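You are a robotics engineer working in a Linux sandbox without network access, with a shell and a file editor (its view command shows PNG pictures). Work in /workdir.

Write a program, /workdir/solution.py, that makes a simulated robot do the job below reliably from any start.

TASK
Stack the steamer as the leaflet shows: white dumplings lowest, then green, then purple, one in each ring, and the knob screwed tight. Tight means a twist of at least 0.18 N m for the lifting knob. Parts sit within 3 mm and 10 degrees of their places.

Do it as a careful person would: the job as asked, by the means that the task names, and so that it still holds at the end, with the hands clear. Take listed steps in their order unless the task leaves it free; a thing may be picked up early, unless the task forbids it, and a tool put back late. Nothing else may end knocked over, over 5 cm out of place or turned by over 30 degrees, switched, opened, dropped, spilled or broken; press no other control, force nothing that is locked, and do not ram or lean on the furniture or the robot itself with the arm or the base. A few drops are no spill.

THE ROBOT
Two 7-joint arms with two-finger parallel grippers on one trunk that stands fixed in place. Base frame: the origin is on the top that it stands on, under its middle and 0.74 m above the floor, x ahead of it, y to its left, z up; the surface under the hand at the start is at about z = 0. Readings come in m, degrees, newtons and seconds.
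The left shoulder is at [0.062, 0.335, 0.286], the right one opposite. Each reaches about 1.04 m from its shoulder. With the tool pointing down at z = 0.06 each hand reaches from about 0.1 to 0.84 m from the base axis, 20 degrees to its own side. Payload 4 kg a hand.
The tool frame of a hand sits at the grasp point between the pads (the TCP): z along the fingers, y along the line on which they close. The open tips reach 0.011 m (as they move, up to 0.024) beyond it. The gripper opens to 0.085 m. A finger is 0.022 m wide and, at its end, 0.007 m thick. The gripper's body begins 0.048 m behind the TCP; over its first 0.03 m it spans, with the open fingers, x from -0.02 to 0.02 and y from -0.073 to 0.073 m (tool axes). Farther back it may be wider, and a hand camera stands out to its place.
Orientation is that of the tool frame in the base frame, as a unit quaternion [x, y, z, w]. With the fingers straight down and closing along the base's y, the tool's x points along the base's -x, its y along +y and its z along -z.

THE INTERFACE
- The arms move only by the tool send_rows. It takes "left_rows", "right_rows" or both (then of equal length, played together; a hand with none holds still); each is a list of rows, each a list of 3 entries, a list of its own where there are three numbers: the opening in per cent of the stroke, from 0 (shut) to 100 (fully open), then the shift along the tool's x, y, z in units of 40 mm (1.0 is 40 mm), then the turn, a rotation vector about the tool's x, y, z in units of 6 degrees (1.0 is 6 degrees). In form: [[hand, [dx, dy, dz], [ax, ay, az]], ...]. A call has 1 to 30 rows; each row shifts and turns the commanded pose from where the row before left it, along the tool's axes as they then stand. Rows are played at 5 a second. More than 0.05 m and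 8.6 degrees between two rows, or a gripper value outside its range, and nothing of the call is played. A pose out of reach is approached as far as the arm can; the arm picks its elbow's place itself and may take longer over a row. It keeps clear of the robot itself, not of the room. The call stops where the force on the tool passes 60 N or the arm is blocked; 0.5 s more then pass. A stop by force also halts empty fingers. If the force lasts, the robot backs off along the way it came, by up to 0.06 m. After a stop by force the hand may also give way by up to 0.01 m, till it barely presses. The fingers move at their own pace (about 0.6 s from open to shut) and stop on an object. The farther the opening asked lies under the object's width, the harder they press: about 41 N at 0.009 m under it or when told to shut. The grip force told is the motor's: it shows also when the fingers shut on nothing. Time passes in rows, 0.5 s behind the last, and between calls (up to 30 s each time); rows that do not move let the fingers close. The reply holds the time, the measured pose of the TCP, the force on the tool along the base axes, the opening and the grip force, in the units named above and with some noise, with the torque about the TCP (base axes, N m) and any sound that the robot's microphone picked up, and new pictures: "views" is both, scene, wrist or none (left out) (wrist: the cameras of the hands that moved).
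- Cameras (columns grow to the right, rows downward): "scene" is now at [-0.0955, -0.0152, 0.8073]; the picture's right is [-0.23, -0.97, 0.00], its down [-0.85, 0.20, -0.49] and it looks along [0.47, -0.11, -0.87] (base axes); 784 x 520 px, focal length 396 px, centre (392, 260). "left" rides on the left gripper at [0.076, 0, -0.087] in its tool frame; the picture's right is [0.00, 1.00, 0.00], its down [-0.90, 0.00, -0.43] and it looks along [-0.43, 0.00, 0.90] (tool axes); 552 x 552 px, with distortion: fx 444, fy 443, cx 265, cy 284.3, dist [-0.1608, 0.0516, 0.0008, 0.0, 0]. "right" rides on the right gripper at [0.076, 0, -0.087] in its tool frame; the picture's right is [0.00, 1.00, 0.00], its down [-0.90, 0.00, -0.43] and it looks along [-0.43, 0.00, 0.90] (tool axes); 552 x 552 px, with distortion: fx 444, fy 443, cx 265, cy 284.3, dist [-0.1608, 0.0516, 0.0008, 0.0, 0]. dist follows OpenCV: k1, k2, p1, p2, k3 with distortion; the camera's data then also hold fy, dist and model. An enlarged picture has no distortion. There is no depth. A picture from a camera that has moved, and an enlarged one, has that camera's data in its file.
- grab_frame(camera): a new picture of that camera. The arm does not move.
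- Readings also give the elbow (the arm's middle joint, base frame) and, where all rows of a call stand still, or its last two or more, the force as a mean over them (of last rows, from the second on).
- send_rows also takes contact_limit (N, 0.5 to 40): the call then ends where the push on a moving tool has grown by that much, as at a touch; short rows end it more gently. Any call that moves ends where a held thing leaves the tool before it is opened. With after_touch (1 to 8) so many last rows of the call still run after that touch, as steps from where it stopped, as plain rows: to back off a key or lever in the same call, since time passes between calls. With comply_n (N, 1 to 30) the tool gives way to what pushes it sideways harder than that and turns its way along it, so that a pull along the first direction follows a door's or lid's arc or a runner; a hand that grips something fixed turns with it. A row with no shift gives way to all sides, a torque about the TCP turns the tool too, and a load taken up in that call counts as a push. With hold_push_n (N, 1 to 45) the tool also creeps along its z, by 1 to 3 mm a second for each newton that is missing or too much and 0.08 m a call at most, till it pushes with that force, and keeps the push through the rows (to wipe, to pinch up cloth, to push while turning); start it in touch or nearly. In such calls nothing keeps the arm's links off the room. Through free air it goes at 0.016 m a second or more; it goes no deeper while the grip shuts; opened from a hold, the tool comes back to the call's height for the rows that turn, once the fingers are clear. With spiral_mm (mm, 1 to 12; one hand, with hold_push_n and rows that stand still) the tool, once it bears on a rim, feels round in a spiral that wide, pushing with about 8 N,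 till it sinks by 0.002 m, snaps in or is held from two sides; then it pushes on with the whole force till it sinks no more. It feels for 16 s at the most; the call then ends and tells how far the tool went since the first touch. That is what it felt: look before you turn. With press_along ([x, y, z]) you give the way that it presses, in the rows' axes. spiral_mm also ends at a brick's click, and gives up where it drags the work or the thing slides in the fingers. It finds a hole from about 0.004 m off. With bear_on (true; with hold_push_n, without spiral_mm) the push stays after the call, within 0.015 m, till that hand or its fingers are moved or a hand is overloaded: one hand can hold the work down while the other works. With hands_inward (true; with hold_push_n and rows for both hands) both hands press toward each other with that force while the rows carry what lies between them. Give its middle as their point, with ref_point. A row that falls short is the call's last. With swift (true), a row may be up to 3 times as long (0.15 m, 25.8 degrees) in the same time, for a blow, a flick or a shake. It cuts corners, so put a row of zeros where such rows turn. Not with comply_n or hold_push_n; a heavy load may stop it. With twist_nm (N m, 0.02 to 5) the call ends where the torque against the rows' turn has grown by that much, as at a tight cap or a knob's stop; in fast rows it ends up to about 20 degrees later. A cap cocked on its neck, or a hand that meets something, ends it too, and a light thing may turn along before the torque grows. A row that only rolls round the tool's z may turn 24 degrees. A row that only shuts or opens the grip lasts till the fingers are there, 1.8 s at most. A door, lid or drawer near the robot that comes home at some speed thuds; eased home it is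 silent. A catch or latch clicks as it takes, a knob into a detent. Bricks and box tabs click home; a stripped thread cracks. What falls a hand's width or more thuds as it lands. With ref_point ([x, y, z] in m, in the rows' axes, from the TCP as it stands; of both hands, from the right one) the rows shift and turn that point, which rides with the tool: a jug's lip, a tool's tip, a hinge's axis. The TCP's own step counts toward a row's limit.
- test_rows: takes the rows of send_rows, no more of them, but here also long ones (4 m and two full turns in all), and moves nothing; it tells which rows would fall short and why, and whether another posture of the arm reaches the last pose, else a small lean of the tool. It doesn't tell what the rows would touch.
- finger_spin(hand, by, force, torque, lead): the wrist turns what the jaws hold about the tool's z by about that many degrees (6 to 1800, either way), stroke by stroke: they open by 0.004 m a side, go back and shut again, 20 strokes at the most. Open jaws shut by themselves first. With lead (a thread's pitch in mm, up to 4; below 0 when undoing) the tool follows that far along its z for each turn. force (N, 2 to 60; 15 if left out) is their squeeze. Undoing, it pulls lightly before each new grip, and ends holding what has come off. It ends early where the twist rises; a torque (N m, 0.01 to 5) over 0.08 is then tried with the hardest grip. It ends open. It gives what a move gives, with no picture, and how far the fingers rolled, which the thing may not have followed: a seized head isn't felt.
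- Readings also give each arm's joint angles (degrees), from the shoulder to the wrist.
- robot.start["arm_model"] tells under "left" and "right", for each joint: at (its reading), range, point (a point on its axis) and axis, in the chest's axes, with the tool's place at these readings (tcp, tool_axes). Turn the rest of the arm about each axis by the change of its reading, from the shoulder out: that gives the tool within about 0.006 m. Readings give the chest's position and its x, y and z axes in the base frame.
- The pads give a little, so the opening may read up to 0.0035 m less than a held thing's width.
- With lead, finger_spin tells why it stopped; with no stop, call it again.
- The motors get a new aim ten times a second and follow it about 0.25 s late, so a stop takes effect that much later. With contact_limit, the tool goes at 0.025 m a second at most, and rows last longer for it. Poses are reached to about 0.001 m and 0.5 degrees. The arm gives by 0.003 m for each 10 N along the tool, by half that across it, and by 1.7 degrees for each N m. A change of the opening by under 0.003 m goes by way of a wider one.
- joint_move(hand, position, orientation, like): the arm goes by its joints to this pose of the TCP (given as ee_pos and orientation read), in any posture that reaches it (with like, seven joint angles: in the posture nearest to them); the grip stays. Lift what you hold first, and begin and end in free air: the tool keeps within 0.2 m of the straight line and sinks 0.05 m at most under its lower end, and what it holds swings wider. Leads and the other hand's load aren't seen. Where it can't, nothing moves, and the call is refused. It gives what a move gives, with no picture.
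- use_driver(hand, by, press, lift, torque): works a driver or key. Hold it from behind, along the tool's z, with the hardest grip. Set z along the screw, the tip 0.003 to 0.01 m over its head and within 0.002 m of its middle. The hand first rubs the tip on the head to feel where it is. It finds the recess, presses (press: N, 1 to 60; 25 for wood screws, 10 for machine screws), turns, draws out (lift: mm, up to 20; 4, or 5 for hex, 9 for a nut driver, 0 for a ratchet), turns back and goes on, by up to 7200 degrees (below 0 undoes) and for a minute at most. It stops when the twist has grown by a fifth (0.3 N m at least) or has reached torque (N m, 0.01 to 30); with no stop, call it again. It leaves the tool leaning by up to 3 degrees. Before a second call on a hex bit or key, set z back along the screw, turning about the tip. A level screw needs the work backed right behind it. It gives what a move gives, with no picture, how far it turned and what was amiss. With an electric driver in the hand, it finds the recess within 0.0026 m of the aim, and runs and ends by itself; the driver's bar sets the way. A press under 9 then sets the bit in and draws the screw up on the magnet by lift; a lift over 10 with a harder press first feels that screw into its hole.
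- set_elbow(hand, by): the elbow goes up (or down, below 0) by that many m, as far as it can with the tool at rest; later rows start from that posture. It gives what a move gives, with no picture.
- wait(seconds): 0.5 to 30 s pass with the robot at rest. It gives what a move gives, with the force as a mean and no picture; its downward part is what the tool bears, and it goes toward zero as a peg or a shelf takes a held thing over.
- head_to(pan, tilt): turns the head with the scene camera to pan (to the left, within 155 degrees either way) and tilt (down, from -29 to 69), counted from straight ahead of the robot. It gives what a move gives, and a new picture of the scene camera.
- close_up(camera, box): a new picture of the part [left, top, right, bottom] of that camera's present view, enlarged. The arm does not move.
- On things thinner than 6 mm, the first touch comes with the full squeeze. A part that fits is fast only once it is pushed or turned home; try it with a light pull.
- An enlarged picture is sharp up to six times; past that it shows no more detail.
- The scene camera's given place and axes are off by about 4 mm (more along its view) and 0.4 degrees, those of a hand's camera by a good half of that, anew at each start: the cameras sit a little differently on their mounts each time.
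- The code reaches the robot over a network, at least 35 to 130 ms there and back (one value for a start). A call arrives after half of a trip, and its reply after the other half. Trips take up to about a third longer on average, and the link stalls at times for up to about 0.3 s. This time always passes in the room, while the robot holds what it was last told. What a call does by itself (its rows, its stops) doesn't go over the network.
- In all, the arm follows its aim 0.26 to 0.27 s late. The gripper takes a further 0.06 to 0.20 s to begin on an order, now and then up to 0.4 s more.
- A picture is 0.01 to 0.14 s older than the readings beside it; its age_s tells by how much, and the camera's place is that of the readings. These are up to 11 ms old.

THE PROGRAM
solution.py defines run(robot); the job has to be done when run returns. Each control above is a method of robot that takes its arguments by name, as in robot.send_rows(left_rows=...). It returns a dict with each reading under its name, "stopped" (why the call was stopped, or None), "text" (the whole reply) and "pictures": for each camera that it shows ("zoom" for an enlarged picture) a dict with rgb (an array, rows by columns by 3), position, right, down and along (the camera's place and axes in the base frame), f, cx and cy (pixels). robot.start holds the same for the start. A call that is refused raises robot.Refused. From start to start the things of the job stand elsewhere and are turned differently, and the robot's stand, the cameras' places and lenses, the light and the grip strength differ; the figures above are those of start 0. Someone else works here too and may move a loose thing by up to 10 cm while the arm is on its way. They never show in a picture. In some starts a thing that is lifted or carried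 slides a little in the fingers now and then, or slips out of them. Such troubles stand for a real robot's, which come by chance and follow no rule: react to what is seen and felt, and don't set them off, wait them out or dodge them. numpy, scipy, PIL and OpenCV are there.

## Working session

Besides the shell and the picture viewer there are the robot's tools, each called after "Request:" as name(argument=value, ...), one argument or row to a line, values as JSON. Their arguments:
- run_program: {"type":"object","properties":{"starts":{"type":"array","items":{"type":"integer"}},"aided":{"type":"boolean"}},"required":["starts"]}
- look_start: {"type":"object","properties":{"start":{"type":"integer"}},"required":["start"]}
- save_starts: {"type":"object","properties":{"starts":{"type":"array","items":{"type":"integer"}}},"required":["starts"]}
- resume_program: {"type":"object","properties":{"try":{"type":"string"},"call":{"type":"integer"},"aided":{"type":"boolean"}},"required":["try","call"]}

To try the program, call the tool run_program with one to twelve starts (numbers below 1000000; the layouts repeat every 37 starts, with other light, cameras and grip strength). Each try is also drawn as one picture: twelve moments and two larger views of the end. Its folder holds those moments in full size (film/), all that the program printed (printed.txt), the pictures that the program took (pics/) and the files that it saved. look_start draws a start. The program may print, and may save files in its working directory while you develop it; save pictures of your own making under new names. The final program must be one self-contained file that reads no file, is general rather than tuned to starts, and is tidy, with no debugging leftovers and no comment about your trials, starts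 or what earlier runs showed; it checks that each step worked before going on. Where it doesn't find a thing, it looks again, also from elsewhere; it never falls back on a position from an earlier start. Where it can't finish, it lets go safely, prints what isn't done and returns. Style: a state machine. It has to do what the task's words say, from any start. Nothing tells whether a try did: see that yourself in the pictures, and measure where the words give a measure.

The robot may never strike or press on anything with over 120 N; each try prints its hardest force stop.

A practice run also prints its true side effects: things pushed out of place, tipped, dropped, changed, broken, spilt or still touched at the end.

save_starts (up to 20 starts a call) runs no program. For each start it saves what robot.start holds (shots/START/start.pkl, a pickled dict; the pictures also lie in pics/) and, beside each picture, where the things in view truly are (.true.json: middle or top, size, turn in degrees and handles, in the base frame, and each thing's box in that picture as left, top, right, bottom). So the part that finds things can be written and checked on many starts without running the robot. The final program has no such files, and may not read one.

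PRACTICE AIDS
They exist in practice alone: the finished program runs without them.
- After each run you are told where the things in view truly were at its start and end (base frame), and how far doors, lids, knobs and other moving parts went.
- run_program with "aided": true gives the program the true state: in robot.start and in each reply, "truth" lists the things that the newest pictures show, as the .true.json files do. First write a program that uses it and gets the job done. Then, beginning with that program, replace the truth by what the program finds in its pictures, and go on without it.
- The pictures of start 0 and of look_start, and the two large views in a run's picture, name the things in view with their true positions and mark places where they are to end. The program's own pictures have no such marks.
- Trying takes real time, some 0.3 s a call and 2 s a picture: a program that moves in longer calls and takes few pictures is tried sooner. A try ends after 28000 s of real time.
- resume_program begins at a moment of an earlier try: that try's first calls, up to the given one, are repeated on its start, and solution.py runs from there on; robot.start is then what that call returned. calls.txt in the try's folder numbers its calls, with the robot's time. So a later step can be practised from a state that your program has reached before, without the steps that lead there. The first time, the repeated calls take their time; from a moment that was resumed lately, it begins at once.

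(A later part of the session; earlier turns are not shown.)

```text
truly, at the end (base frame, m): steamer stand middle [0.361, -0.022, 0.093], turned -87.0 degrees; steaming plate middle [0.361, -0.023, 0.132], turned 4.0 degrees; white dumpling middle [0.364, -0.069, 0.046], turned 154.0 degrees; white dumpling middle [0.315, -0.024, 0.046], turned -48.0 degrees; spacer sleeve middle [0.361, -0.022, 0.108], turned 20.0 degrees; steaming plate middle [0.361, -0.022, 0.084], turned 4.0 degrees; green dumpling middle [0.316, -0.025, 0.094], turned 151.0 degrees; green dumpling middle [0.364, -0.068, 0.094], turned 23.0 degrees; green dumpling middle [0.407, -0.019, 0.094], turned 141.0 degrees; green dumpling middle [0.359, 0.023, 0.094], turned 17.0 degrees; steaming plate middle [0.361, -0.023, 0.037], turned -177.0 degrees; purple dumpling middle [0.315, -0.027, 0.142], turned -120.0 degrees; purple dumpling middle [0.358, 0.023, 0.142], turned 0.0 degrees; purple dumpling middle [0.407, -0.019, 0.142], turned 45.0 degrees; purple dumpling middle [0.364, -0.068, 0.142], turned -142.0 degrees; spacer sleeve middle [0.361, -0.022, 0.156], turned 121.0 degrees
                                                                                                                                                                                                                                                                                                                                                                                                                                                                                                                                                                                                                                                                                                                                                                                                                                                                                                                                                                                                                                                                                                                                                                                                                                                                 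                                                                                                                                                                                                                                                                                                                                                                                                                                                                                                                                                                                                                                                                                                                                                                                                                                                                                                                                                                                                                                                                                                                                                                                                                                                                                                      
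END stacked 19 clock 953.1

start 37: the program ran to its end; ended at 971 s after 629 calls; force stops 0; side effects: none; picture: runs/030_start37/film.png
truly, at the start (base frame, m): steamer stand middle [0.334, -0.107, 0.093], turned 169.0 degrees; steaming plate middle [0.466, 0.262, 0.013], turned -70.0 degrees; white dumpling middle [0.131, -0.131, 0.015], turned 96.0 degrees; white dumpling middle [0.39, -0.513, 0.015], turned -65.0 degrees; white dumpling middle [0.334, -0.258, 0.019], turned -141.0 degrees; white dumpling middle [0.56, -0.396, 0.015], turned 139.0 degrees; spacer sleeve middle [0.474, -0.07, 0.016], turned 18.0 degrees; steaming plate middle [0.466, 0.096, 0.013], turned -35.0 degrees; green dumpling middle [0.177, -0.338, 0.015], turned -18.0 degrees; green dumpling middle [0.525, -0.163, 0.015], turned -148.0 degrees; green dumpling middle [0.388, -0.427, 0.019], turned 103.0 degrees; green dumpling middle [0.446, -0.244, 0.019], turned 26.0 degrees; spacer sleeve middle [0.19, 0.137, 0.016], turned 124.0 degrees; steaming plate middle [0.3, 0.262, 0.013], turned -90.0 degrees; purple dumpling middle [0.269, -0.519, 0.015], turned -163.0 degrees; purple dumpling middle [0.123, -0.198, 0.015], turned 117.0 degrees
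truly, at the end (base frame, m): steamer stand middle [0.334, -0.107, 0.093], turned 169.0 degrees; steaming plate middle [0.334, -0.107, 0.132], turned -12.0 degrees; white dumpling middle [0.288, -0.097, 0.046], turned -7.0 degrees; white dumpling middle [0.326, -0.151, 0.046], turned 160.0 degrees; steaming plate middle [0.334, -0.107, 0.036], turned -101.0 degrees; green dumpling middle [0.324, -0.152, 0.094], turned -82.0 degrees; green dumpling middle [0.289, -0.097, 0.094], turned 161.0 degrees; spacer sleeve middle [0.333, -0.107, 0.156], turned 171.0 degrees; steaming plate middle [0.334, -0.107, 0.084], turned 168.0 degrees; purple dumpling middle [0.378, -0.118, 0.142], turned 154.0 degrees; purple dumpling middle [0.291, -0.098, 0.142], turned -167.0 degrees; purple dumpling middle [0.325, -0.153, 0.142], turned -70.0 degrees; purple dumpling middle [0.344, -0.063, 0.142], turned 31.0 degrees; lifting knob middle [0.334, -0.107, 0.184], turned 92.0 degrees; rice cooker heat dial middle [0.411, 0.67, 0.222], turned to 210.0 degrees (shut 210.0, open 0.0); rice cooker lid middle [0.541, 0.67, 0.385], turned -90.0 degrees
truly, parts that move: rice cooker heat dial turns from 210 (shut) to 0 (open) degrees: 210 at the start, 210 to 210 on the way, 210 at the end
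                                                                                                                                                                                                                                                                                                                                                                                                                                                                                                                                                                                                                                                                                                                                                                                                                                                                                                                                                                                                                                                                                                                                                                                                                                                                                                                                                                                                                                                                                                                                                                                                                                                                                                                                                                                                                                                                                                                                                                                                                                                                                                                                                                                                                                                                                                                                                                                                                                                                                                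                                                                       
END stacked 19 clock 970.8

start 40: the program ran to its end; ended at 1227 s after 756 calls; force stops 0; side effects: none; picture: runs/030_start40/film.png
truly, at the start (base frame, m): steamer stand middle [0.319, -0.199, 0.093], turned 88.0 degrees; steaming plate middle [0.466, 0.162, 0.013], turned -70.0 degrees; white dumpling middle [0.268, -0.348, 0.019], turned 60.0 degrees; white dumpling middle [0.504, -0.347, 0.019], turned 9.0 degrees; white dumpling middle [0.659, -0.491, 0.015], turned 132.0 degrees; white dumpling middle [0.307, -0.44, 0.019], turned 139.0 degrees; spacer sleeve middle [0.49, -0.159, 0.016], turned -126.0 degrees; steaming plate middle [0.466, -0.004, 0.013], turned -35.0 degrees; green dumpling middle [0.169, -0.35, 0.015], turned -175.0 degrees; green dumpling middle [0.512, -0.637, 0.015], turned 21.0 degrees; green dumpling middle [0.523, -0.278, 0.015], turned -103.0 degrees; spacer sleeve middle [0.197, -0.152, 0.016], turned -26.0 degrees; steaming plate middle [0.3, 0.162, 0.013], turned -90.0 degrees; purple dumpling middle [0.26, -0.582, 0.015], turned 86.0 degrees; purple dumpling middle [0.373, -0.439, 0.019], turned 25.0 degrees; purple dumpling middle [0.448, -0.513, 0.019], turned -84.0 degrees
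truly, at the end (base frame, m): steamer stand middle [0.319, -0.199, 0.093], turned 88.0 degrees; steaming plate middle [0.319, -0.198, 0.132], turned 87.0 degrees; white dumpling middle [0.271, -0.196, 0.046], turned -139.0 degrees; white dumpling middle [0.317, -0.245, 0.046], turned -164.0 degrees; white dumpling middle [0.321, -0.151, 0.046], turned -117.0 degrees; steaming plate middle [0.318, -0.198, 0.036], turned 178.0 degrees; green dumpling middle [0.317, -0.243, 0.094], turned 124.0 degrees; green dumpling middle [0.272, -0.196, 0.094], turned 65.0 degrees; steaming plate middle [0.319, -0.199, 0.084], turned -92.0 degrees; purple dumpling middle [0.321, -0.154, 0.142], turned -97.0 degrees; purple dumpling middle [0.364, -0.201, 0.142], turned -22.0 degrees; purple dumpling middle [0.317, -0.244, 0.142], turned -36.0 degrees; purple dumpling middle [0.274, -0.195, 0.142], turned 172.0 degrees; spacer sleeve middle [0.318, -0.198, 0.156], turned -30.0 degrees; lifting knob middle [0.319, -0.199, 0.184], turned 73.0 degrees; rice cooker heat dial middle [0.411, 0.57, 0.222], turned to 210.0 degrees (shut 210.0, open 0.0)
truly, parts that move: rice cooker heat dial turns from 210 (shut) to 0 (open) degrees: 210 at the start, 210 to 210 on the way, 210 at the end
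                                                                                                                                                                                                                                                                                                                                                                                                                                                                                                                                                                                                                                                                                                                                                                                                                                                                                                                                                                                                                                                                                                                                                                                                                                                                                                                                                                                                                                                                                                                                                                                                                                                                                                                                                                                                                                                                                                                                                                                                                                                                                                                                                                                                                                                                                                                                                                                                                                                                                                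                                                        
END stacked 19 clock 1227.4 a part slipped

start 42: the program ran to its end; ended at 1064 s after 666 calls; force stops 0; side effects: none; picture: runs/030_start42/film.png
truly, at the start (base frame, m): steamer stand middle [0.401, 0.128, 0.093], turned -177.0 degrees; steaming plate middle [0.416, 0.512, 0.013], turned -70.0 degrees; white dumpling middle [0.512, -0.09, 0.015], turned -167.0 degrees; white dumpling middle [0.366, -0.253, 0.015], turned -38.0 degrees; white dumpling middle [0.195, -0.092, 0.019], turned -43.0 degrees; white dumpling middle [0.499, -0.272, 0.015], turned -140.0 degrees; spacer sleeve middle [0.143, 0.346, 0.016], turned 105.0 degrees; steaming plate middle [0.416, 0.346, 0.013], turned -35.0 degrees; green dumpling middle [0.073, -0.166, 0.015], turned 158.0 degrees; green dumpling middle [0.509, -0.185, 0.015], turned -41.0 degrees; green dumpling middle [0.309, -0.052, 0.019], turned -154.0 degrees; green dumpling middle [0.27, -0.258, 0.015], turned -18.0 degrees; spacer sleeve middle [0.139, 0.114, 0.016], turned -73.0 degrees; steaming plate middle [0.25, 0.512, 0.013], turned -90.0 degrees; purple dumpling middle [0.22, -0.158, 0.019], turned 169.0 degrees; purple dumpling middle [0.393, -0.005, 0.019], turned -28.0 degrees
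truly, at the end (base frame, m): steamer stand middle [0.401, 0.128, 0.093], turned -177.0 degrees; steaming plate middle [0.401, 0.128, 0.132], turned 2.0 degrees; white dumpling middle [0.356, 0.127, 0.046], turned 138.0 degrees; spacer sleeve middle [0.402, 0.128, 0.156], turned -38.0 degrees; steaming plate middle [0.402, 0.128, 0.036], turned -87.0 degrees; green dumpling middle [0.399, 0.174, 0.094], turned -155.0 degrees; green dumpling middle [0.403, 0.082, 0.094], turned -99.0 degrees; green dumpling middle [0.448, 0.129, 0.094], turned 164.0 degrees; green dumpling middle [0.356, 0.125, 0.094], turned 149.0 degrees; steaming plate middle [0.402, 0.128, 0.084], turned -177.0 degrees; purple dumpling middle [0.355, 0.127, 0.142], turned -41.0 degrees; purple dumpling middle [0.404, 0.081, 0.142], turned -42.0 degrees; purple dumpling middle [0.449, 0.13, 0.142], turned -49.0 degrees; purple dumpling middle [0.399, 0.174, 0.142], turned 7.0 degrees; spacer sleeve middle [0.402, 0.129, 0.108], turned 134.0 degrees; lifting knob middle [0.401, 0.128, 0.184], turned -28.0 degrees
truly, parts that move: rice cooker heat dial turns from 210 (shut) to 0 (open) degrees: 210 at the start, 210 to 210 on the way, 210 at the end
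                                                                                                                                                                                                                                                                                                                                                                                                                                                                                                                                                                                                                                                                                                                                                                                                                                                                                                                                                                                                                                                                                                                                                                                                                                                                                                                                                                                                                                                                                                                                                                                                                                                                                                                                                                                                                                                                                                                                                                                                                                                                                                                                                                                                                                                                                                                                                                                                                                                                                                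                                                                      
END stacked 19 clock 1063.8

start 43: the program ran to its end; ended at 1123 s after 663 calls; force stops 0; side effects: none; picture: runs/030_start43/film.png
truly, at the start (base frame, m): steamer stand middle [0.298, 0.149, 0.093], turned -90.0 degrees; steaming plate middle [0.43, 0.526, 0.013], turned -70.0 degrees; white dumpling middle [0.169, 0.142, 0.015], turned 106.0 degrees; white dumpling middle [0.176, 0.08, 0.015], turned 5.0 degrees; white dumpling middle [0.42, 0.125, 0.015], turned -94.0 degrees; white dumpling middle [0.086, -0.068, 0.015], turned 15.0 degrees; spacer sleeve middle [0.194, 0.243, 0.016], turned -115.0 degrees; steaming plate middle [0.43, 0.36, 0.013], turned -35.0 degrees; green dumpling middle [0.23, -0.136, 0.019], turned -11.0 degrees; green dumpling middle [0.396, -0.019, 0.019], turned 3.0 degrees; green dumpling middle [0.293, -0.265, 0.015], turned -152.0 degrees; green dumpling middle [0.427, -0.234, 0.015], turned 2.0 degrees; spacer sleeve middle [0.138, 0.221, 0.016], turned -83.0 degrees; steaming plate middle [0.264, 0.526, 0.013], turned -90.0 degrees; purple dumpling middle [0.466, 0.211, 0.015], turned -122.0 degrees; purple dumpling middle [0.293, -0.186, 0.019], turned 78.0 degrees
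truly, at the end (base frame, m): steamer stand middle [0.298, 0.15, 0.093], turned -90.0 degrees; steaming plate middle [0.297, 0.15, 0.132], turned -1.0 degrees; white dumpling middle [0.25, 0.15, 0.046], turned -99.0 degrees; spacer sleeve middle [0.298, 0.149, 0.156], turned -117.0 degrees; steaming plate middle [0.298, 0.15, 0.036], turned -91.0 degrees; green dumpling middle [0.252, 0.149, 0.094], turned 109.0 degrees; steaming plate middle [0.298, 0.15, 0.084], turned -179.0 degrees; purple dumpling middle [0.341, 0.149, 0.142], turned 87.0 degrees; purple dumpling middle [0.298, 0.194, 0.142], turned 40.0 degrees; purple dumpling middle [0.25, 0.151, 0.142], turned 107.0 degrees; purple dumpling middle [0.296, 0.103, 0.142], turned 161.0 degrees; lifting knob middle [0.298, 0.15, 0.184], turned -148.0 degrees
                                                                                                                                                                                                                                                                                                                                                                                                                                                                                                                                                                                                                                                                                                                                                                                                                                                                                                                                                                                                                                                                                                                                                                                                                                                                                                                                                                                                                                                                                                                                                                                                                                  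                                                                                                                                                                                                                                                                                                                                                                                                                                                                                                                                                                                                                                                                                                                                                                                                                                                                                                                                    
END stacked 19 clock 1123.3

start 44: the program ran to its end; ended at 1031 s after 631 calls; force stops 0; side effects: none; picture: runs/030_start44/film.png
truly, at the start (base frame, m): steamer stand middle [0.363, -0.016, 0.093], turned -88.0 degrees; steaming plate middle [0.466, 0.362, 0.013], turned -70.0 degrees; white dumpling middle [0.414, -0.241, 0.019], turned -31.0 degrees; white dumpling middle [0.508, -0.446, 0.015], turned -59.0 degrees; white dumpling middle [0.513, -0.055, 0.015], turned -43.0 degrees; white dumpling middle [0.467, -0.164, 0.019], turned 19.0 degrees; spacer sleeve middle [0.284, 0.2, 0.02], turned 162.0 degrees; steaming plate middle [0.466, 0.196, 0.013], turned -35.0 degrees; green dumpling middle [0.233, -0.07, 0.015], turned -51.0 degrees; green dumpling middle [0.334, -0.146, 0.019], turned -127.0 degrees; green dumpling middle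 [0.378, -0.417, 0.015], turned -115.0 degrees; green dumpling middle [0.18, -0.28, 0.015], turned -72.0 degrees; spacer sleeve middle [0.207, 0.07, 0.016], turned -98.0 degrees; steaming plate middle [0.3, 0.362, 0.013], turned -90.0 degrees; purple dumpling middle [0.514, 0.045, 0.015], turned -131.0 degrees; purple dumpling middle [0.167, -0.164, 0.015], turned -122.0 degrees
truly, at the end (base frame, m): steamer stand middle [0.363, -0.015, 0.093], turned -88.0 degrees; steaming plate middle [0.363, -0.015, 0.132], turned 1.0 degrees; white dumpling middle [0.316, -0.018, 0.046], turned 64.0 degrees; white dumpling middle [0.36, 0.031, 0.046], turned -142.0 degrees; steaming plate middle [0.363, -0.016, 0.036], turned -88.0 degrees; green dumpling middle [0.317, -0.017, 0.094], turned -138.0 degrees; green dumpling middle [0.362, 0.032, 0.094], turned -82.0 degrees; green dumpling middle [0.409, -0.014, 0.094], turned -117.0 degrees; steaming plate middle [0.363, -0.015, 0.084], turned -178.0 degrees; purple dumpling middle [0.364, -0.061, 0.142], turned -129.0 degrees; purple dumpling middle [0.318, -0.015, 0.142], turned -33.0 degrees; purple dumpling middle [0.409, -0.015, 0.142], turned -73.0 degrees; purple dumpling middle [0.363, 0.032, 0.142], turned 138.0 degrees; spacer sleeve middle [0.363, -0.015, 0.156], turned 100.0 degrees; lifting knob middle [0.363, -0.015, 0.184], turned -162.0 degrees
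                                                                                                                                                                                                                                                                                                                                                                                                                                                                                                                                                                                                                                                                                                                                                                                                                                                                                                                                                                                                                                                                                                                                                                                                                                                                                                                                                                                                                                                                                                                                                                                                                                                                                                                                                                                                                                                                                                                                                                                                                                                                                                                                                                                                                                                                                                                                                                                                                                                                                                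                                                                      
END stacked 19 clock 1031.4

start 45: the program ran to its end; ended at 1102 s after 651 calls; force stops 0; side effects: none; picture: runs/030_start45/film.png
truly, at the start (base frame, m): steamer stand middle [0.298, 0.14, 0.093], turned -90.0 degrees; steaming plate middle [0.416, 0.512, 0.013], turned -70.0 degrees; white dumpling middle [0.062, -0.136, 0.015], turned 107.0 degrees; white dumpling middle [0.132, -0.088, 0.015], turned -37.0 degrees; white dumpling middle [0.581, -0.136, 0.015], turned 13.0 degrees; white dumpling middle [0.182, 0.066, 0.015], turned 2.0 degrees; spacer sleeve middle [0.467, 0.158, 0.016], turned 31.0 degrees; steaming plate middle [0.416, 0.346, 0.013], turned -35.0 degrees; green dumpling middle [0.479, 0.087, 0.015], turned -98.0 degrees; green dumpling middle [0.366, -0.06, 0.019], turned 72.0 degrees; green dumpling middle [0.41, 0.157, 0.015], turned 179.0 degrees; green dumpling middle [0.449, -0.043, 0.019], turned -133.0 degrees; spacer sleeve middle [0.278, 0.279, 0.02], turned 54.0 degrees; steaming plate middle [0.25, 0.512, 0.013], turned -90.0 degrees; purple dumpling middle [0.228, -0.256, 0.015], turned -94.0 degrees; purple dumpling middle [0.16, 0.151, 0.015], turned -66.0 degrees
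truly, at the end (base frame, m): steamer stand middle [0.299, 0.14, 0.093], turned -90.0 degrees; steaming plate middle [0.299, 0.14, 0.084], turned 179.0 degrees; white dumpling middle [0.253, 0.141, 0.046], turned -86.0 degrees; steaming plate middle [0.299, 0.14, 0.036], turned -90.0 degrees; green dumpling middle [0.253, 0.14, 0.094], turned -128.0 degrees; spacer sleeve middle [0.299, 0.14, 0.156], turned -37.0 degrees; steaming plate middle [0.298, 0.14, 0.132], turned 179.0 degrees; purple dumpling middle [0.254, 0.141, 0.142], turned 53.0 degrees; purple dumpling middle [0.297, 0.094, 0.142], turned -53.0 degrees; purple dumpling middle [0.299, 0.185, 0.142], turned 77.0 degrees; purple dumpling middle [0.344, 0.138, 0.142], turned 75.0 degrees; lifting knob middle [0.299, 0.14, 0.184], turned -153.0 degrees
                                                                                                                                                                                                                                                                                                                                                                                                                                                                                                                                                                                                                                                                                                                                                                                                                                                                                                                                                                                                                                                                                                                                                                                                                                                                                                                                                                                                                                                                                                                                                                                                                                  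                                                                                                                                                                                                                                                                                                                                                                                                                                                                                                                                                                                                                                                                                                                                                                                                                                                                                                                                    
END stacked 19 clock 1101.6

start 50: the program ran to its end; ended at 1076 s after 658 calls; force stops 0; side effects: none; picture: runs/030_start50/film.png
truly, at the start (base frame, m): steamer stand middle [0.298, 0.149, 0.093], turned -90.0 degrees; steaming plate middle [0.416, 0.512, 0.013], turned -70.0 degrees; white dumpling middle [0.197, -0.068, 0.019], turned 69.0 degrees; white dumpling middle [0.307, -0.163, 0.019], turned -11.0 degrees; white dumpling middle [0.284, -0.069, 0.019], turned -68.0 degrees; white dumpling middle [0.419, 0.075, 0.015], turned 17.0 degrees; spacer sleeve middle [0.412, 0.218, 0.016], turned 99.0 degrees; steaming plate middle [0.416, 0.346, 0.013], turned -35.0 degrees; green dumpling middle [0.367, -0.303, 0.015], turned -134.0 degrees; green dumpling middle [0.449, -0.234, 0.015], turned -3.0 degrees; green dumpling middle [0.361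, -0.02, 0.019], turned 102.0 degrees; green dumpling middle [0.087, -0.173, 0.015], turned -163.0 degrees; spacer sleeve middle [0.283, 0.314, 0.02], turned 0.0 degrees; steaming plate middle [0.25, 0.512, 0.013], turned -90.0 degrees; purple dumpling middle [0.504, -0.203, 0.015], turned 86.0 degrees; purple dumpling middle [0.213, -0.271, 0.015], turned -44.0 degrees
truly, at the end (base frame, m): steamer stand middle [0.298, 0.149, 0.093], turned -90.0 degrees; steaming plate middle [0.298, 0.15, 0.084], turned 0.0 degrees; white dumpling middle [0.252, 0.149, 0.046], turned 95.0 degrees; steaming plate middle [0.299, 0.15, 0.036], turned -89.0 degrees; green dumpling middle [0.253, 0.15, 0.094], turned -44.0 degrees; steaming plate middle [0.298, 0.15, 0.132], turned 179.0 degrees; purple dumpling middle [0.252, 0.152, 0.142], turned -80.0 degrees; purple dumpling middle [0.298, 0.196, 0.142], turned -51.0 degrees; purple dumpling middle [0.344, 0.149, 0.142], turned 28.0 degrees; purple dumpling middle [0.297, 0.103, 0.142], turned -133.0 degrees; spacer sleeve middle [0.298, 0.15, 0.156], turned -172.0 degrees; lifting knob middle [0.298, 0.149, 0.184], turned 122.0 degrees
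                                                                                                                                                                                                                                                                                                                                                                                                                                                                                                                                                                                                                                                                                                                                                                                                                                                                                                                                                                                                                                                                                                                                                                                                                                                                                                                                                                                                                                                                                                                                                                                                                                                                                                                                                                                                                                                                                                                                                                                                                                                                                                                                                                                                                                                                                                                                                                                                                                                                                                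                                                        
END stacked 19 clock 1076.3 a part slipped
```

```bash
cd /workdir; ls; ls runs | tail -15; wc -l src/*; python notable.py 30 | cut -c1-230 | grep -v "^   [^|]*| c .*send_rows" | head -200
```

```text
build.py
dev
montage.py
notable.py
ortho.py
pics
runs
short.sh
shots
show.sh
solution.py
src
src_v25
src_v30
start0
tmp
028_start9
029_start10
029_start15
029_start18
029_start2
030_start14
030_start18
030_start2
030_start37
030_start40
030_start42
030_start43
030_start44
030_start45
030_start50
   167 src/1_parts.py
   489 src/2_view.py
   171 src/3_room.py
   167 src/4_arm.py
   276 src/5_plan.py
   221 src/6_body.py
   215 src/7_bench.py
   804 src/8_job.py
  2510 total
== 030_start14
   #223 grasp right green | sight 225 False [0.133 0.0418 0. ] d [0. 0.] ('green du', [0.159, 0.138, 0.015], -93.0, 0)
   #261 set_in_ring left green | felt None off [ 0.6402 -0.4989]
    [ 454.5] #296 search
   #296 search right green | stand [ 0.3615 -0.0228 0. ] 4.4 {'plate': 1, 'white ': 0, 'green ': 1, 'purple': 4, 'sleeve': 2, 'knob': 1}
   #504 screw_tight right knob | knob height 507 0.17871673854716436
   #504 screw_tight right knob | knob height 587 0.1724949121164913
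   #591 finish right knob | The steamer is stacked and its knob is tight.
   #591 finish right knob | END stacked 19 clock 953.1
== 030_start18
   #34 take_stock  | stand [ 0.3938 -0.109 0. ] 76.6 {'plate': 3, 'white ': 4, 'green ': 3, 'purple': 4, 'sleeve': 3, 'knob': 1}
   #59 calibrate left plate | T 70 right hand would fall short: row 5, 6 (row 5: joint 6 at its end (1 is at the shoulder); short by 0.024 m and 0.0 degrees; no clear posture reaches the last pose from here; it does with the tool 
   #239 set_in_ring right green | felt None off [ 0.0725 -0.4635]
   #376 set_in_ring right purple | felt None off [0.2028 1.0664]
   #399 set_in_ring right purple | felt None off [ 0.4736 -0.5557]
   #496 set_knob left knob | felt 6.1 off [ 0.3367 -0.4271]
   #507 screw_tight left knob | knob height 510 0.17814130691575197
   #507 screw_tight left knob | knob height 598 0.1724103983614305
   #606 finish left knob | The steamer is stacked and its knob is tight.
   #606 finish left knob | END stacked 19 clock 956.4
== 030_start2
   #34 take_stock  | stand [ 0.2964 -0.051 0. ] 2.0 {'plate': 3, 'white ': 3, 'green ': 3, 'purple': 4, 'sleeve': 3, 'knob': 1}
   #41 grasp left plate | gap 45 left [ 0.268 0.777 0.098 -0.01 0.021 0.076 0.123]
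   #41 grasp left plate | gap 46 left [ 0.27 0.777 0.098 -0.01 0.021 0.077 0.124]
   #146 inspect right white | stacked 4 stand [ 0.2949 -0.0504 0. ] 2.1 offs [1.3, 2.2, 0.7] loose on it []
   #176 inspect right white | stacked 5 stand [ 0.2954 -0.0506 0. ] 2.0 offs [0.6, 1.3, 2.1, 0.8] loose on it []
   #195 thread_on left sleeve | felt 91.0 off [1.1217 0.6832]
   #195 thread_on left sleeve | felt 23.6 off [-0.2889 0.0127]
   #241 set_in_ring right green | felt None off [ 0.4891 -0.1812]
   #345 inspect left sleeve | stacked 12 stand [ 0.2954 -0.0497 0. ] 2.1 offs [0.5, 0.4, 0.7, 2.0] loose on it []
   #475 choose right sleeve | pick right sleeve [ 0.1475 -0.051 0. ] grip [195. 0.] cost 14.8 ASIDE cpu 1.8
    [ 763.4] #487 put_aside
   #546 screw_tight right knob | knob height 549 0.17802483499812058
   #546 screw_tight right knob | knob height 634 0.17271302420058368
   #638 finish right knob | The steamer is stacked and its knob is tight.
   #638 finish right knob | END stacked 19 clock 1061.4
== 030_start37
   #42 grasp left plate | gap 46 left [0.266 0.778 0.095 0.002 0.032 0.087 0.138]
   #42 grasp left plate | gap 47 left [0.267 0.778 0.095 0.002 0.032 0.09 0.139]
   #132 grasp right white | sight 134 False [ 0.561 -0.3958 0. ] d [0. 0.] ('white du', [0.636, -0.383, 0.015], 141.0, 0)
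   #246 inspect right green | stacked 8 stand [ 0.3343 -0.1075 0. ] 78.7 offs [2.0] loose on it []
   #414 inspect right purple | stacked 14 stand [ 0.3343 -0.1076 0. ] 78.4 offs [1.7] loose on it [('purple dumpling', 2.3)]
   #429 set_in_ring right purple | felt None off [0.1739 0.1569]
   #535 screw_tight right knob | knob height 538 0.17925994485731694
   #535 screw_tight right knob | knob height 618 0.17181126302520458
   #626 finish right knob | The steamer is stacked and its knob is tight.
   #626 finish right knob | END stacked 19 clock 970.8
== 030_start40
   #33 take_stock  | stand [ 0.3186 -0.1988 0. ] -1.8 {'plate': 3, 'white ': 4, 'green ': 3, 'purple': 3, 'sleeve': 3, 'knob': 1}
    [ 60.6] #45 put_aside
   #84 calibrate left plate | T 95 right hand would fall short: row 5, 6 (row 5: joint 6 at its end (1 is at the shoulder); short by 0.029 m and 0.0 degrees; no clear posture reaches the last pose from here; it does with the tool 
   #183 choose right white | pick right white dumpling [ 0.503 -0.3458 0.004 ] grip [-120. -40.] cost 21.5 ASIDE cpu 7.5
    [ 298.7] #194 put_aside
    [ 424.5] #272 put_aside
   #385 choose right green | pick right green dumpling [ 0.0843 -0.4106 0. ] grip [-255. 45.] cost 22.6 rest ASIDE cpu 3.6
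    [ 626.0] #401 put_aside
    [ 749.8] #479 recover a part slipped
   #555 set_in_ring right purple | felt None off [1.0805 0.7493]
   #644 set_knob right knob | felt 5.0 off [-0.8057 0.6868]
   #655 screw_tight right knob | knob height 658 0.1771393781056306
   #655 screw_tight right knob | knob height 749 0.17294609078539785
   #753 finish right knob | The steamer is stacked and its knob is tight.
   #753 finish right knob | END stacked 19 clock 1227.4 a part slipped
== 030_start42
   #35 take_stock  | stand [0.4011 0.128 0. ] 3.2 {'plate': 3, 'white ': 5, 'green ': 4, 'purple': 3, 'sleeve': 2, 'knob': 1}
   #86 set_in_ring right white | felt None off [ 0.6642 -0.456 ]
   #235 thread_on left plate | held 236 True [-2.4968 -0.0638 0.0023] tilt 0.7 turn 2.7
   #353 grasp left sleeve | sight 355 False [0.1596 0.1573 0. ] d [0. 0.] ('spacer s', [0.143, 0.346, 0.016], 105.0, 0)
    [ 544.3] #355 search
   #355 search left sleeve | stand [0.4012 0.1277 0. ] 3.4 {'plate': 1, 'white ': 0, 'green ': 0, 'purple': 4, 'sleeve': 2, 'knob': 1}
   #434 inspect left purple | stacked 14 stand [0.4012 0.1278 0. ] 2.9 offs [2.0] loose on it []
   #459 inspect right purple | stacked 15 stand [0.4013 0.1279 0. ] 3.3 offs [2.0, 1.6] loose on it []
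   #489 inspect right purple | stacked 16 stand [0.4011 0.1278 0. ] 3.2 offs [0.2, 2.1, 1.6] loose on it []
   #512 inspect left purple | stacked 17 stand [0.4013 0.1278 0. ] 3.1 offs [0.3, 2.1, 1.2, 1.6] loose on it []
   #515 choose left sleeve | pick left sleeve [0.1429 0.3442 0. ] grip [195. 50.] cost 10.8 cpu 0.7
   #531 inspect left sleeve | stacked 18 stand [0.4015 0.1276 0. ] 3.0 offs [0.3, 2.1, 1.2, 1.6] loose on it []
   #559 inspect right knob | stacked 19 stand [0.4014 0.1279 0. ] 3.0 offs [0.3, 2.1, 1.2, 1.6] loose on it []
   #562 screw_tight right knob | knob height 565 0.1790283162477844
   #562 screw_tight right knob | knob height 655 0.17257520519494796
   #663 finish right knob | The steamer is stacked and its knob is tight.
   #663 finish right knob | END stacked 19 clock 1063.8
== 030_start43
   #35 take_stock  | stand [0.2977 0.1489 0. ] 0.0 {'plate': 3, 'white ': 5, 'green ': 4, 'purple': 4, 'sleeve': 3, 'knob': 0}
   #150 approach left white | sight 156 True [ 0.0852 -0.0667 0. ] d [6.8037 4.6849] ('white du', [0.086, -0.068, 0.015], 15.0, 0)
   #224 thread_on left plate | held 225 True [-2.0325 0.2804 0.0763] tilt -0.8 turn 3.2
   #296 set_in_ring right green | felt None off [-0.0458 -0.2992]
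   #322 set_in_ring left green | felt None off [ 0.9274 -1.0235]
   #359 inspect right sleeve | stacked 12 stand [0.2983 0.1496 0. ] 1.5 offs [0.8, 0.2, 1.5, 2.0] loose on it []
   #431 inspect left purple | stacked 15 stand [0.2981 0.1496 0. ] 0.7 offs [0.8, 2.0] loose on it []
   #462 inspect right purple | stacked 16 stand [0.2978 0.1493 0. ] 0.3 offs [2.1, 0.7, 2.0] loose on it []
   #492 inspect left purple | stacked 17 stand [0.2979 0.1488 0. ] 0.4 offs [2.0, 1.1, 0.8, 1.9] loose on it []
   #495 choose right sleeve | pick right sleeve [0.1937 0.2415 0. ] grip [30. 50.] cost 13.5 rest cpu 0.2
   #519 inspect right sleeve | stacked 18 stand [0.2982 0.1496 0. ] 0.3 offs [2.1, 1.0, 0.7, 1.8] loose on it []
   #522 choose left knob | pick left knob [0.1403 0.3721 0. ] grip [ 30. -40.] cost 19.0 rest ASIDE cpu 4.8
    [ 869.3] #536 put_aside
   #540 inspect left knob | stacked 18 stand [0.2982 0.1497 0. ] 0.3 offs [2.1, 1.0, 0.7, 1.8] loose on it []
   #558 set_knob right knob | felt 6.9 off [1.1484 0.1965]
   #566 inspect right knob | stacked 19 stand [0.2971 0.1494 0. ] 0.4 offs [2.2, 0.8, 0.9, 1.6] loose on it []
   #569 screw_tight right knob | knob height 572 0.17943284668394507
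   #569 screw_tight right knob | knob height 656 0.17321449544513332
   #657 inspect right knob | stacked 19 stand [0.2971 0.1497 0. ] -0.7 offs [2.0, 1.2, 0.7, 1.7] loose on it []
   #660 finish right knob | The steamer is stacked and its knob is tight.
   #660 finish right knob | END stacked 19 clock 1123.3
== 030_start44
   #34 take_stock  | stand [ 0.3623 -0.016 0. ] 2.2 {'plate': 3, 'white ': 4, 'green ': 4, 'purple': 3, 'sleeve': 3, 'knob': 1}
   #206 thread_on left sleeve | felt 121.9 off [ 0.0667 -0.5911]
   #252 set_in_ring right green | felt None off [0.5072 0.3811]
   #519 choose right knob | pick right knob [0.245 0.1422 0.004 ] grip [135. 0.] cost 10.2 cpu 1.6
   #539 screw_tight right knob | knob height 542 0.17805758450014428
   #539 screw_tight right knob | knob height 624 0.17276109695639266
   #628 finish right knob | The steamer is stacked and its knob is tight.
   #628 finish right knob | END stacked 19 clock 1031.4
== 030_start45
   #35 take_stock  | stand [0.2984 0.1399 0. ] 90.2 {'plate': 3, 'white ': 5, 'green ': 4, 'purple': 4, 'sleeve': 3, 'knob': 1}
   #342 thread_on right sleeve | felt 74.2 off [ 0.4669 -0.1809]
   #490 choose left sleeve | pick left sleeve [0.2788 0.2779 0.004 ] grip [ 60. -40.] cost 13.7 ASIDE cpu 1.9
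    [ 809.1] #501 put_aside
   #562 screw_tight right knob | knob height 565 0.17879221372640583
   #562 screw_tight right knob | knob height 644 0.17222947479826153
   #648 finish right knob | The steamer is stacked and its knob is tight.
   #648 finish right knob | END stacked 19 clock 1101.6
== 030_start50
   #35 take_stock  | stand [0.2976 0.1495 0. ] 0.4 {'plate': 3, 'white ': 5, 'green ': 4, 'purple': 4, 'sleeve': 3, 'knob': 1}
    [ 369.8] #234 recover a part slipped
   #282 set_in_ring right green | felt None off [-0.1868 -0.4086]
   #316 examine right green | rests 332 3 green dumpling (array([ 0.3514, -0.0085, 0.004 ]), 0, 0.0, np.float32(0.84913677)) ('green du', [0.352, -0.009, 0.019], 113.0, 0)
   #389 thread_on left plate | held 390 True [-2.4108 0.1437 0.1662] tilt 0.7 turn 2.4
   #484 set_in_ring left purple | felt None off [0.2942 0.5401]
   #496 choose right sleeve | pick right sleeve [0.149 0.1517 0. ] grip [-15. 50.] cost 10.8 rest cpu 0.4
   #522 choose left knob | pick left knob [0.0916 0.2245 0. ] grip [-75. -40.] cost 14.5 rest ASIDE cpu 1.8
    [ 839.2] #536 put_aside
   #558 set_knob right knob | felt 5.9 off [ 0.023 -1.0292]
   #567 screw_tight right knob | knob height 570 0.17868457206512023
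   #567 screw_tight right knob | knob height 651 0.17187449029309415
   #655 finish right knob | The steamer is stacked and its knob is tight.
   #655 finish right knob | END stacked 19 clock 1076.3 a part slipped
```

```bash
cd /workdir; cat build.py; cat src/1_parts.py src/3_room.py
```

```text
"""python build.py [dev [statefile statename [extra.py]]]"""
import sys,glob,base64,zlib,re
s=''.join(open(f).read() for f in sorted(glob.glob('/workdir/src/*.py')))
if len(sys.argv)>1:
    h=open('/workdir/dev/hooks.py').read()
    if len(sys.argv)>3:
        n=int(re.search(r'state_(\d+)',sys.argv[2]).group(1))
        h=h.replace('_RESUME=None','_RESUME=%r'%((sys.argv[3],base64.b64encode(zlib.compress(open(sys.argv[2],'rb').read())).decode(),n),))
    s+=h
    for f in sys.argv[4:] if len(sys.argv)>3 else sys.argv[2:]: s+='\n'+open(f).read()
compile(s,'solution.py','exec'); open('/workdir/solution.py','w').write(s); print(len(s.split('\n')),'lines')
"""Stack the dumpling steamer as its leaflet shows and screw the knob tight.

The file is laid out from the bottom up: the parts, the cameras, the arms, the
route planner, and last the state machine that does the job.

Lengths are in metres and angles in degrees unless a name says otherwise.  A
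hand's pose is the vector (x, y, z, azimuth, tilt): the azimuth is where the
hand's camera side points, and a positive tilt swings the fingertips that way.
The line on which the fingers close always stays level.
"""
from contextlib import suppress
from dataclasses import dataclass, field
from enum import Enum, auto
from functools import cached_property
from itertools import product

import cv2
import numpy as np
from scipy.optimize import least_squares
from scipy.spatial.transform import Rotation

# ---------------------------------------------------------------- the parts

MM = 0.001
UP = np.array([0.0, 0.0, 1.0])
HANDS = ("left", "right")


@dataclass(frozen=True)
class Kind:
    """A kind of part: its outline as (radius, height) in mm, and how it is gripped."""

    name: str
    colour: str
    count: int
    outline: tuple
    width: float = 0.0      # between the pads
    gap: float = 0.0        # how far the fingers open for it
    squeeze: float = 0.0    # the opening asked for to hold it
    foot: float = 0.0       # the pads' lowest corner over the part's base
    tilts: tuple = ()       # the hand's tilts with which it can be put on the stand
    leans: tuple = ()       # how far from upright it can come to rest after a fall

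    @property
    def radius(self):
        return max(r for r, _ in self.outline) * MM

    @property
    def height(self):
        return max(h for _, h in self.outline) * MM

    @property
    def waist(self):
        """The height of its widest part."""
        return np.mean([h for r, h in self.outline if r * MM == self.radius]) * MM

    @property
    def both_ends_alike(self):
        return np.isclose(self.waist, self.height / 2)

    def resting(self, lean, yaw):
        """Its base, counted from the spot under its waist, and its axis when it leans towards `yaw`."""
        up, out = np.cos(np.radians(lean)), np.sin(np.radians(lean))
        lowest = min(h * up - r * out for r, h in self.outline) * MM
        return -self.waist * out * heading(yaw) - lowest * UP, up * UP + out * heading(yaw)

    def waist_height(self, lean):
        base, axis = self.resting(lean, 0.0)
        return (base + self.waist * axis)[2]

    def ways_to_rest(self, yaws):
        """Upright, and each way of lying at so many yaws, as (lean, yaw)."""
        turn = 180 if self.both_ends_alike else 360
        return [(0, 0.0), *product(self.leans, np.linspace(0, turn, yaws, endpoint=False))]


def dumpling(colour):
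    outline = ((16, 0), (18.4, 4), (19.6, 8.5), (19.6, 12.7), (18.3, 17), (15.5, 21.4),
               (10.6, 25.5), (4.4, 30.5))
    return Kind(f"{colour} dumpling", colour, 4, outline, 0.038, 0.054, 0.034, 0.0058,
                (-16, -25, -35), (122, 143))


STAND = Kind("stand", "steel", 1, ((74, 0), (74, 12)))
PLATE = Kind("plate", "steel", 3, ((72, 0), (72, 2)), 0.022, 0.031, 0.0, 0.004, (50,))
SLEEVE = Kind("sleeve", "black", 3, ((11, 0), (11, 31)), 0.022, 0.038, 0.0, 0.012, (50,), (90,))
KNOB = Kind("knob", "red", 1, ((11, 0), (17.4, 5), (17.4, 18), (13, 21), (5, 22.5)),
            0.035, 0.052, 0.0, 0.006, (0,), (90, 180))
BORE = Kind("sleeve's bore", "black", 3, ((6.2, 31),))
ROD_END = Kind("rod's end", "bright", 1, ((2, 186),))
WHITE, GREEN, PURPLE = DUMPLINGS = tuple(dumpling(c) for c in ("white", "green", "purple"))
SMALL = (*DUMPLINGS, SLEEVE, KNOB)

# The leaflet's steps as (part, tier).
STEPS = tuple((kind, tier) for tier, filling in enumerate(DUMPLINGS)
              for kind in (PLATE, filling, filling, filling, filling, SLEEVE)) + ((KNOB, 3),)

COLLAR_TOP = 0.028          # the lowest plate rests here
TIER = 0.048                # one hub and one sleeve
HUB_HEIGHT = 0.017
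PLATE_SKIN = 0.002
RING_CIRCLE = 0.046
ROD_SIDE = 0.008
ROD_SHOULDER = 0.166        # the square section ends here
ROD_TOP = 0.186
KNOB_LOOSE = 0.179          # the knob's base when it rests on the thread's first turn
TRAY_FLOOR = 0.004
TRAY_RIM = 0.0135
TALLEST = 0.031             # of the small parts
TABLE_WIDTH = 1.195
LEAFLET_WIDTH = 0.42
LEAFLET_LENGTH = 0.31
LEAFLET_LEAN = 28.0


def heading(azimuth):
    """The level unit vector(s) at that azimuth."""
    angle = np.radians(azimuth)
    return np.stack([np.cos(angle), np.sin(angle), np.zeros_like(angle)], -1)


def bearing(vector):
    return np.degrees(np.arctan2(vector[..., 1], vector[..., 0]))


def wrap(angle, period=360.0):
    return (angle + period / 2) % period - period / 2


def apart(a, b):
    """The level distance between two places."""
    return np.hypot(a[..., 0] - b[..., 0], a[..., 1] - b[..., 1])


def about_z(angle):
    return Rotation.from_euler("z", angle, degrees=True).as_matrix()


def plate_dots():
    """The steam holes of a plate whose rings lie along x and y, from the middle of its base."""
    ring = [RING_CIRCLE * heading(0) + radius * heading(angle)
            for radius, step in ((0.006, 90), (0.013, 30)) for angle in range(0, 360, step)]
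    between = [radius * heading(angle) for radius, angle in
               ((0.030, 45), (0.042, 45), (0.054, 45), (0.064, 37), (0.064, 53))]
    quarter = np.array(ring + between) + PLATE_SKIN * UP
    return np.vstack([quarter @ about_z(90 * k).T for k in range(4)])


PLATE_DOTS = plate_dots()
RING_DOTS = PLATE_DOTS[:16] - PLATE_DOTS[:16].mean(0)


@dataclass(eq=False)
class Thing:
    """One part in the room: the spot under its middle, its yaw, and its lean towards that yaw."""

    kind: Kind
    at: np.ndarray
    yaw: float = 0.0
    lean: float = 0.0
    doubtful: bool = False  # it may have fallen over, and has not been looked at for that
    misses: int = 0         # how often the fingers have failed to grip it

    @property
    def may_lie(self):
        return self.doubtful or self.lean > 0


# ---------------------------------------------------------------- the room

@dataclass
class Box:
    centre: np.ndarray
    half: np.ndarray
    axes: np.ndarray = field(default_factory=lambda: np.eye(3))

    def local(self, points):
        return (points - self.centre) @ self.axes

    def face(self):
        """Points all over the side that faces the box's -x."""
        ticks = np.linspace(-1, 1, 30)
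        face = np.stack(np.meshgrid([-1], ticks, ticks), -1).reshape(-1, 3)
        return self.centre + face * self.half @ self.axes.T

    def distance(self, points):
        beyond = np.abs(self.local(points)) - self.half
        return np.linalg.norm(np.maximum(beyond, 0), axis=-1) + np.minimum(beyond.max(-1), 0)


def box_between(low, high):
    low, high = np.array(low), np.array(high)
    return Box((low + high) / 2, (high - low) / 2)


@dataclass
class Room:
    """The table's edges, and the leaflet and trays on it."""

    back: float
    left: float
    right: float
    leaflet: Box
    trays: list

    def floor(self, point):
        """The height of the surface under a place."""
        on_tray = any((np.abs(tray.local(point)[:2]) < tray.half[:2]).all() for tray in self.trays)
        return TRAY_FLOOR if on_tray else 0.0

    def on_table(self, points):
        x, y = points[..., 0], points[..., 1]
        return (x > -0.04) & (x < self.back - 0.015) & (y > self.right + 0.015) & (y < self.left - 0.005)

    def furniture(self):
        """The walls, the counter on the left with what stands on it, and the leaflet."""
        foot = self.leaflet.centre - self.leaflet.half[2] * self.leaflet.axes[:, 2]
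        ahead = heading(bearing(self.leaflet.axes[:, 0]))
        prop = Box(foot + 0.15 * ahead + 0.05 * UP, np.array([0.08, LEAFLET_WIDTH / 2, 0.05]),
                   about_z(bearing(ahead)))
        counter = box_between((self.back - 0.63, self.left - 0.012, -1), (2, 2, 0.18))
        cooker = box_between((self.back - 0.37, self.left + 0.01, -1), (2, 2, 0.43))
        clutter = box_between((self.back - 0.55, self.left + 0.09, -1), (2, 2, 2))
        return [box_between((self.back, -2, -1), (2, 2, 2)), box_between((-2, -2, -1), (2, self.right, 2)),
                counter, cooker, clutter, self.leaflet, prop]

    def rims(self):
        boxes = []
        for tray, along, side in product(self.trays, (0, 1), (-1, 1)):
            half = tray.half.copy()
            half[along] = 0.003
            boxes.append(Box(tray.centre + side * (tray.half[along] - 0.003) * tray.axes[:, along],
                             half, tray.axes))
        return boxes


def fit_tray(views, tray):
    """The tray with each of its sides moved to where the wood begins in these views."""
    shifts = np.arange(-0.02, 0.0205, 0.001)
    options = []
    for turn in np.arange(-2, 2.1, 0.5):
        axes, score, sides = about_z(turn) @ tray.axes, 0.0, []
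        for along, side in product((0, 1), (-1, 1)):
            out = side * axes[:, along]
            line = tray.centre * [1, 1, 0] + tray.half[along] * out
            points = (line + shifts[:, None, None] * out
                      + np.linspace(-0.85, 0.85, 50)[:, None] * tray.half[1 - along] * axes[:, 1 - along])
            steps = -0.5 * np.abs(shifts)
            for view in views:
                edge = points + TRAY_RIM * UP * ((view.position - line) @ out < 0)
                inside, outside = (view.sample(view.likeness("wood"), edge + way * out) for way in (-0.002, 0.002))
                steps = steps + ((outside - inside) * view.sample(view.clear, edge)).mean(1)
            score += steps.max()
            sides.append(side * (tray.half[along] + shifts[np.argmax(steps)]))
        low, high = np.reshape(sides, (2, 2)).T
        options.append((score, Box(tray.centre + axes[:, :2] @ (low + high) / 2,
                                   np.append((high - low) / 2, tray.half[2]), axes)))
    return max(options, key=lambda option: option[0])[1]


class TableMap:
    """The colours of the table from above, gathered from several views."""

    STEP = 0.003

    def __init__(self, views):
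        self.views = views
        self.grid = level_grid(np.array([0.4, 0.0, 0.006]), 0.96, self.STEP)[140:-140]
        self.x, self.y = self.grid[:, 0, 0], self.grid[0, :, 1]
        pixels = [view.project(self.grid) for view in views]
        seen = [lookup(view.clear, where) for view, where in zip(views, pixels)]
        self.valid = (sum(seen) > 0.9).astype(np.float32)
        self.like = {
            colour: self.valid * sum(lookup(view.likeness(colour), where) * weight
                                     for view, where, weight in zip(views, pixels, seen))
            / np.maximum(sum(seen), 0.9)
            for colour in ("wood", "steel", "blue", "slate")}

    def edges(self):
        """The table's back, left and right edges: those that take in the most of its colours."""
        gain = self.like["wood"] + self.like["blue"] - 0.25 * self.valid
        total = np.cumsum(gain[(self.x > 0.0) & (self.x < 0.75)].sum(0))
        width = round(TABLE_WIDTH / self.STEP)
        right = np.argmax(total[width:] - total[:-width])
        rows = self.x > 0.3
        back = np.argmax(np.cumsum((gain + 0.1 * self.valid)[rows, right:right + width].sum(1)))
        return self.x[rows][back], self.y[right + width], self.y[right]

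    def leaflet(self, back, left, right):
        """The leaflet, by the straight foot of a pale sheet of its width."""
        half, depth, front = round(LEAFLET_WIDTH / 2 / self.STEP), 12, 5
        kernel = np.zeros((2 * depth + 1, 2 * half + 25), np.float32)
        kernel[depth:, 12:-12] = 2 / ((depth + 1) * (2 * half + 1))
        kernel[depth - front:depth, 12:-12] = -1 / (front * (2 * half + 1))
        kernel[depth:, :10] = kernel[depth:, -10:] = -0.25 / (10 * (depth + 1))
        pale = self.like["steel"] + 0.5 * (1 - self.valid)
        allowed = np.outer((self.x > 0.3) & (self.x < back - 0.08), (self.y > right) & (self.y < left))
        options = []
        for yaw in np.arange(-12, 13, 1.5):
            padded = np.pad(kernel, ((20, 20), (5, 5)))
            middle = (padded.shape[1] // 2, padded.shape[0] // 2)
            turned = cv2.warpAffine(padded, cv2.getRotationMatrix2D(middle, yaw, 1), padded.shape[::-1])
            score = cv2.filter2D(pale, -1, turned) * allowed
            options.append((score.max(), yaw, np.unravel_index(np.argmax(score), score.shape)))
        _, yaw, cell = max(options)
        axes = about_z(yaw) @ Rotation.from_euler("y", LEAFLET_LEAN, degrees=True).as_matrix()
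        half = np.array([0.003, LEAFLET_WIDTH / 2 + 0.005, LEAFLET_LENGTH / 2])
        return Box(self.grid[cell] * [1, 1, 0] + half[2] * axes[:, 2], half, axes)

    def tray(self, colour, table):
        """The largest patch of that colour on the table as a tray, or None."""
        mask = ((self.like[colour] > 0.5) & table).astype(np.uint8)
        thin = 9 if colour == "slate" else 2
        mask = cv2.morphologyEx(mask, cv2.MORPH_CLOSE, np.ones((3, 3)))
        mask = cv2.morphologyEx(mask, cv2.MORPH_OPEN, cv2.getStructuringElement(cv2.MORPH_ELLIPSE, (thin, thin)))
        count, labels, stats, _ = cv2.connectedComponentsWithStats(mask)
        if count < 2 or stats[1:, 4].max() * self.STEP ** 2 < 0.01:
            return None
        cells = self.grid[labels == 1 + np.argmax(stats[1:, 4])]
        middle, size, yaw = cv2.minAreaRect(cells[:, :2].astype(np.float32))
        rough = Box(np.array([*middle, TRAY_RIM / 2]), np.array([*size, TRAY_RIM]) / 2, about_z(yaw))
        return fit_tray(self.views, rough)

    def room(self):
        edges = self.edges()
        room = Room(*edges, self.leaflet(*edges), [])
        table = room.on_table(self.grid) & (room.leaflet.distance(self.grid) > 0.008)
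        table &= room.furniture()[-1].distance(self.grid) > 0.05
        room.trays = [tray for tray in (self.tray("blue", table), self.tray("slate", table)) if tray]
        return room

    def discs(self, room):
        """The middles of the steel discs: the plates and the stand's foot."""
        cells = PLATE.radius / self.STEP
        score = disc_score(self.like["steel"], self.valid, cells - 1, (cells + 2, cells + 5))
        score *= room.on_table(self.grid)
        return [self.grid[cell] * [1, 1, 0] for cell in peaks(score, 1.5 * cells, 0.4)]
```

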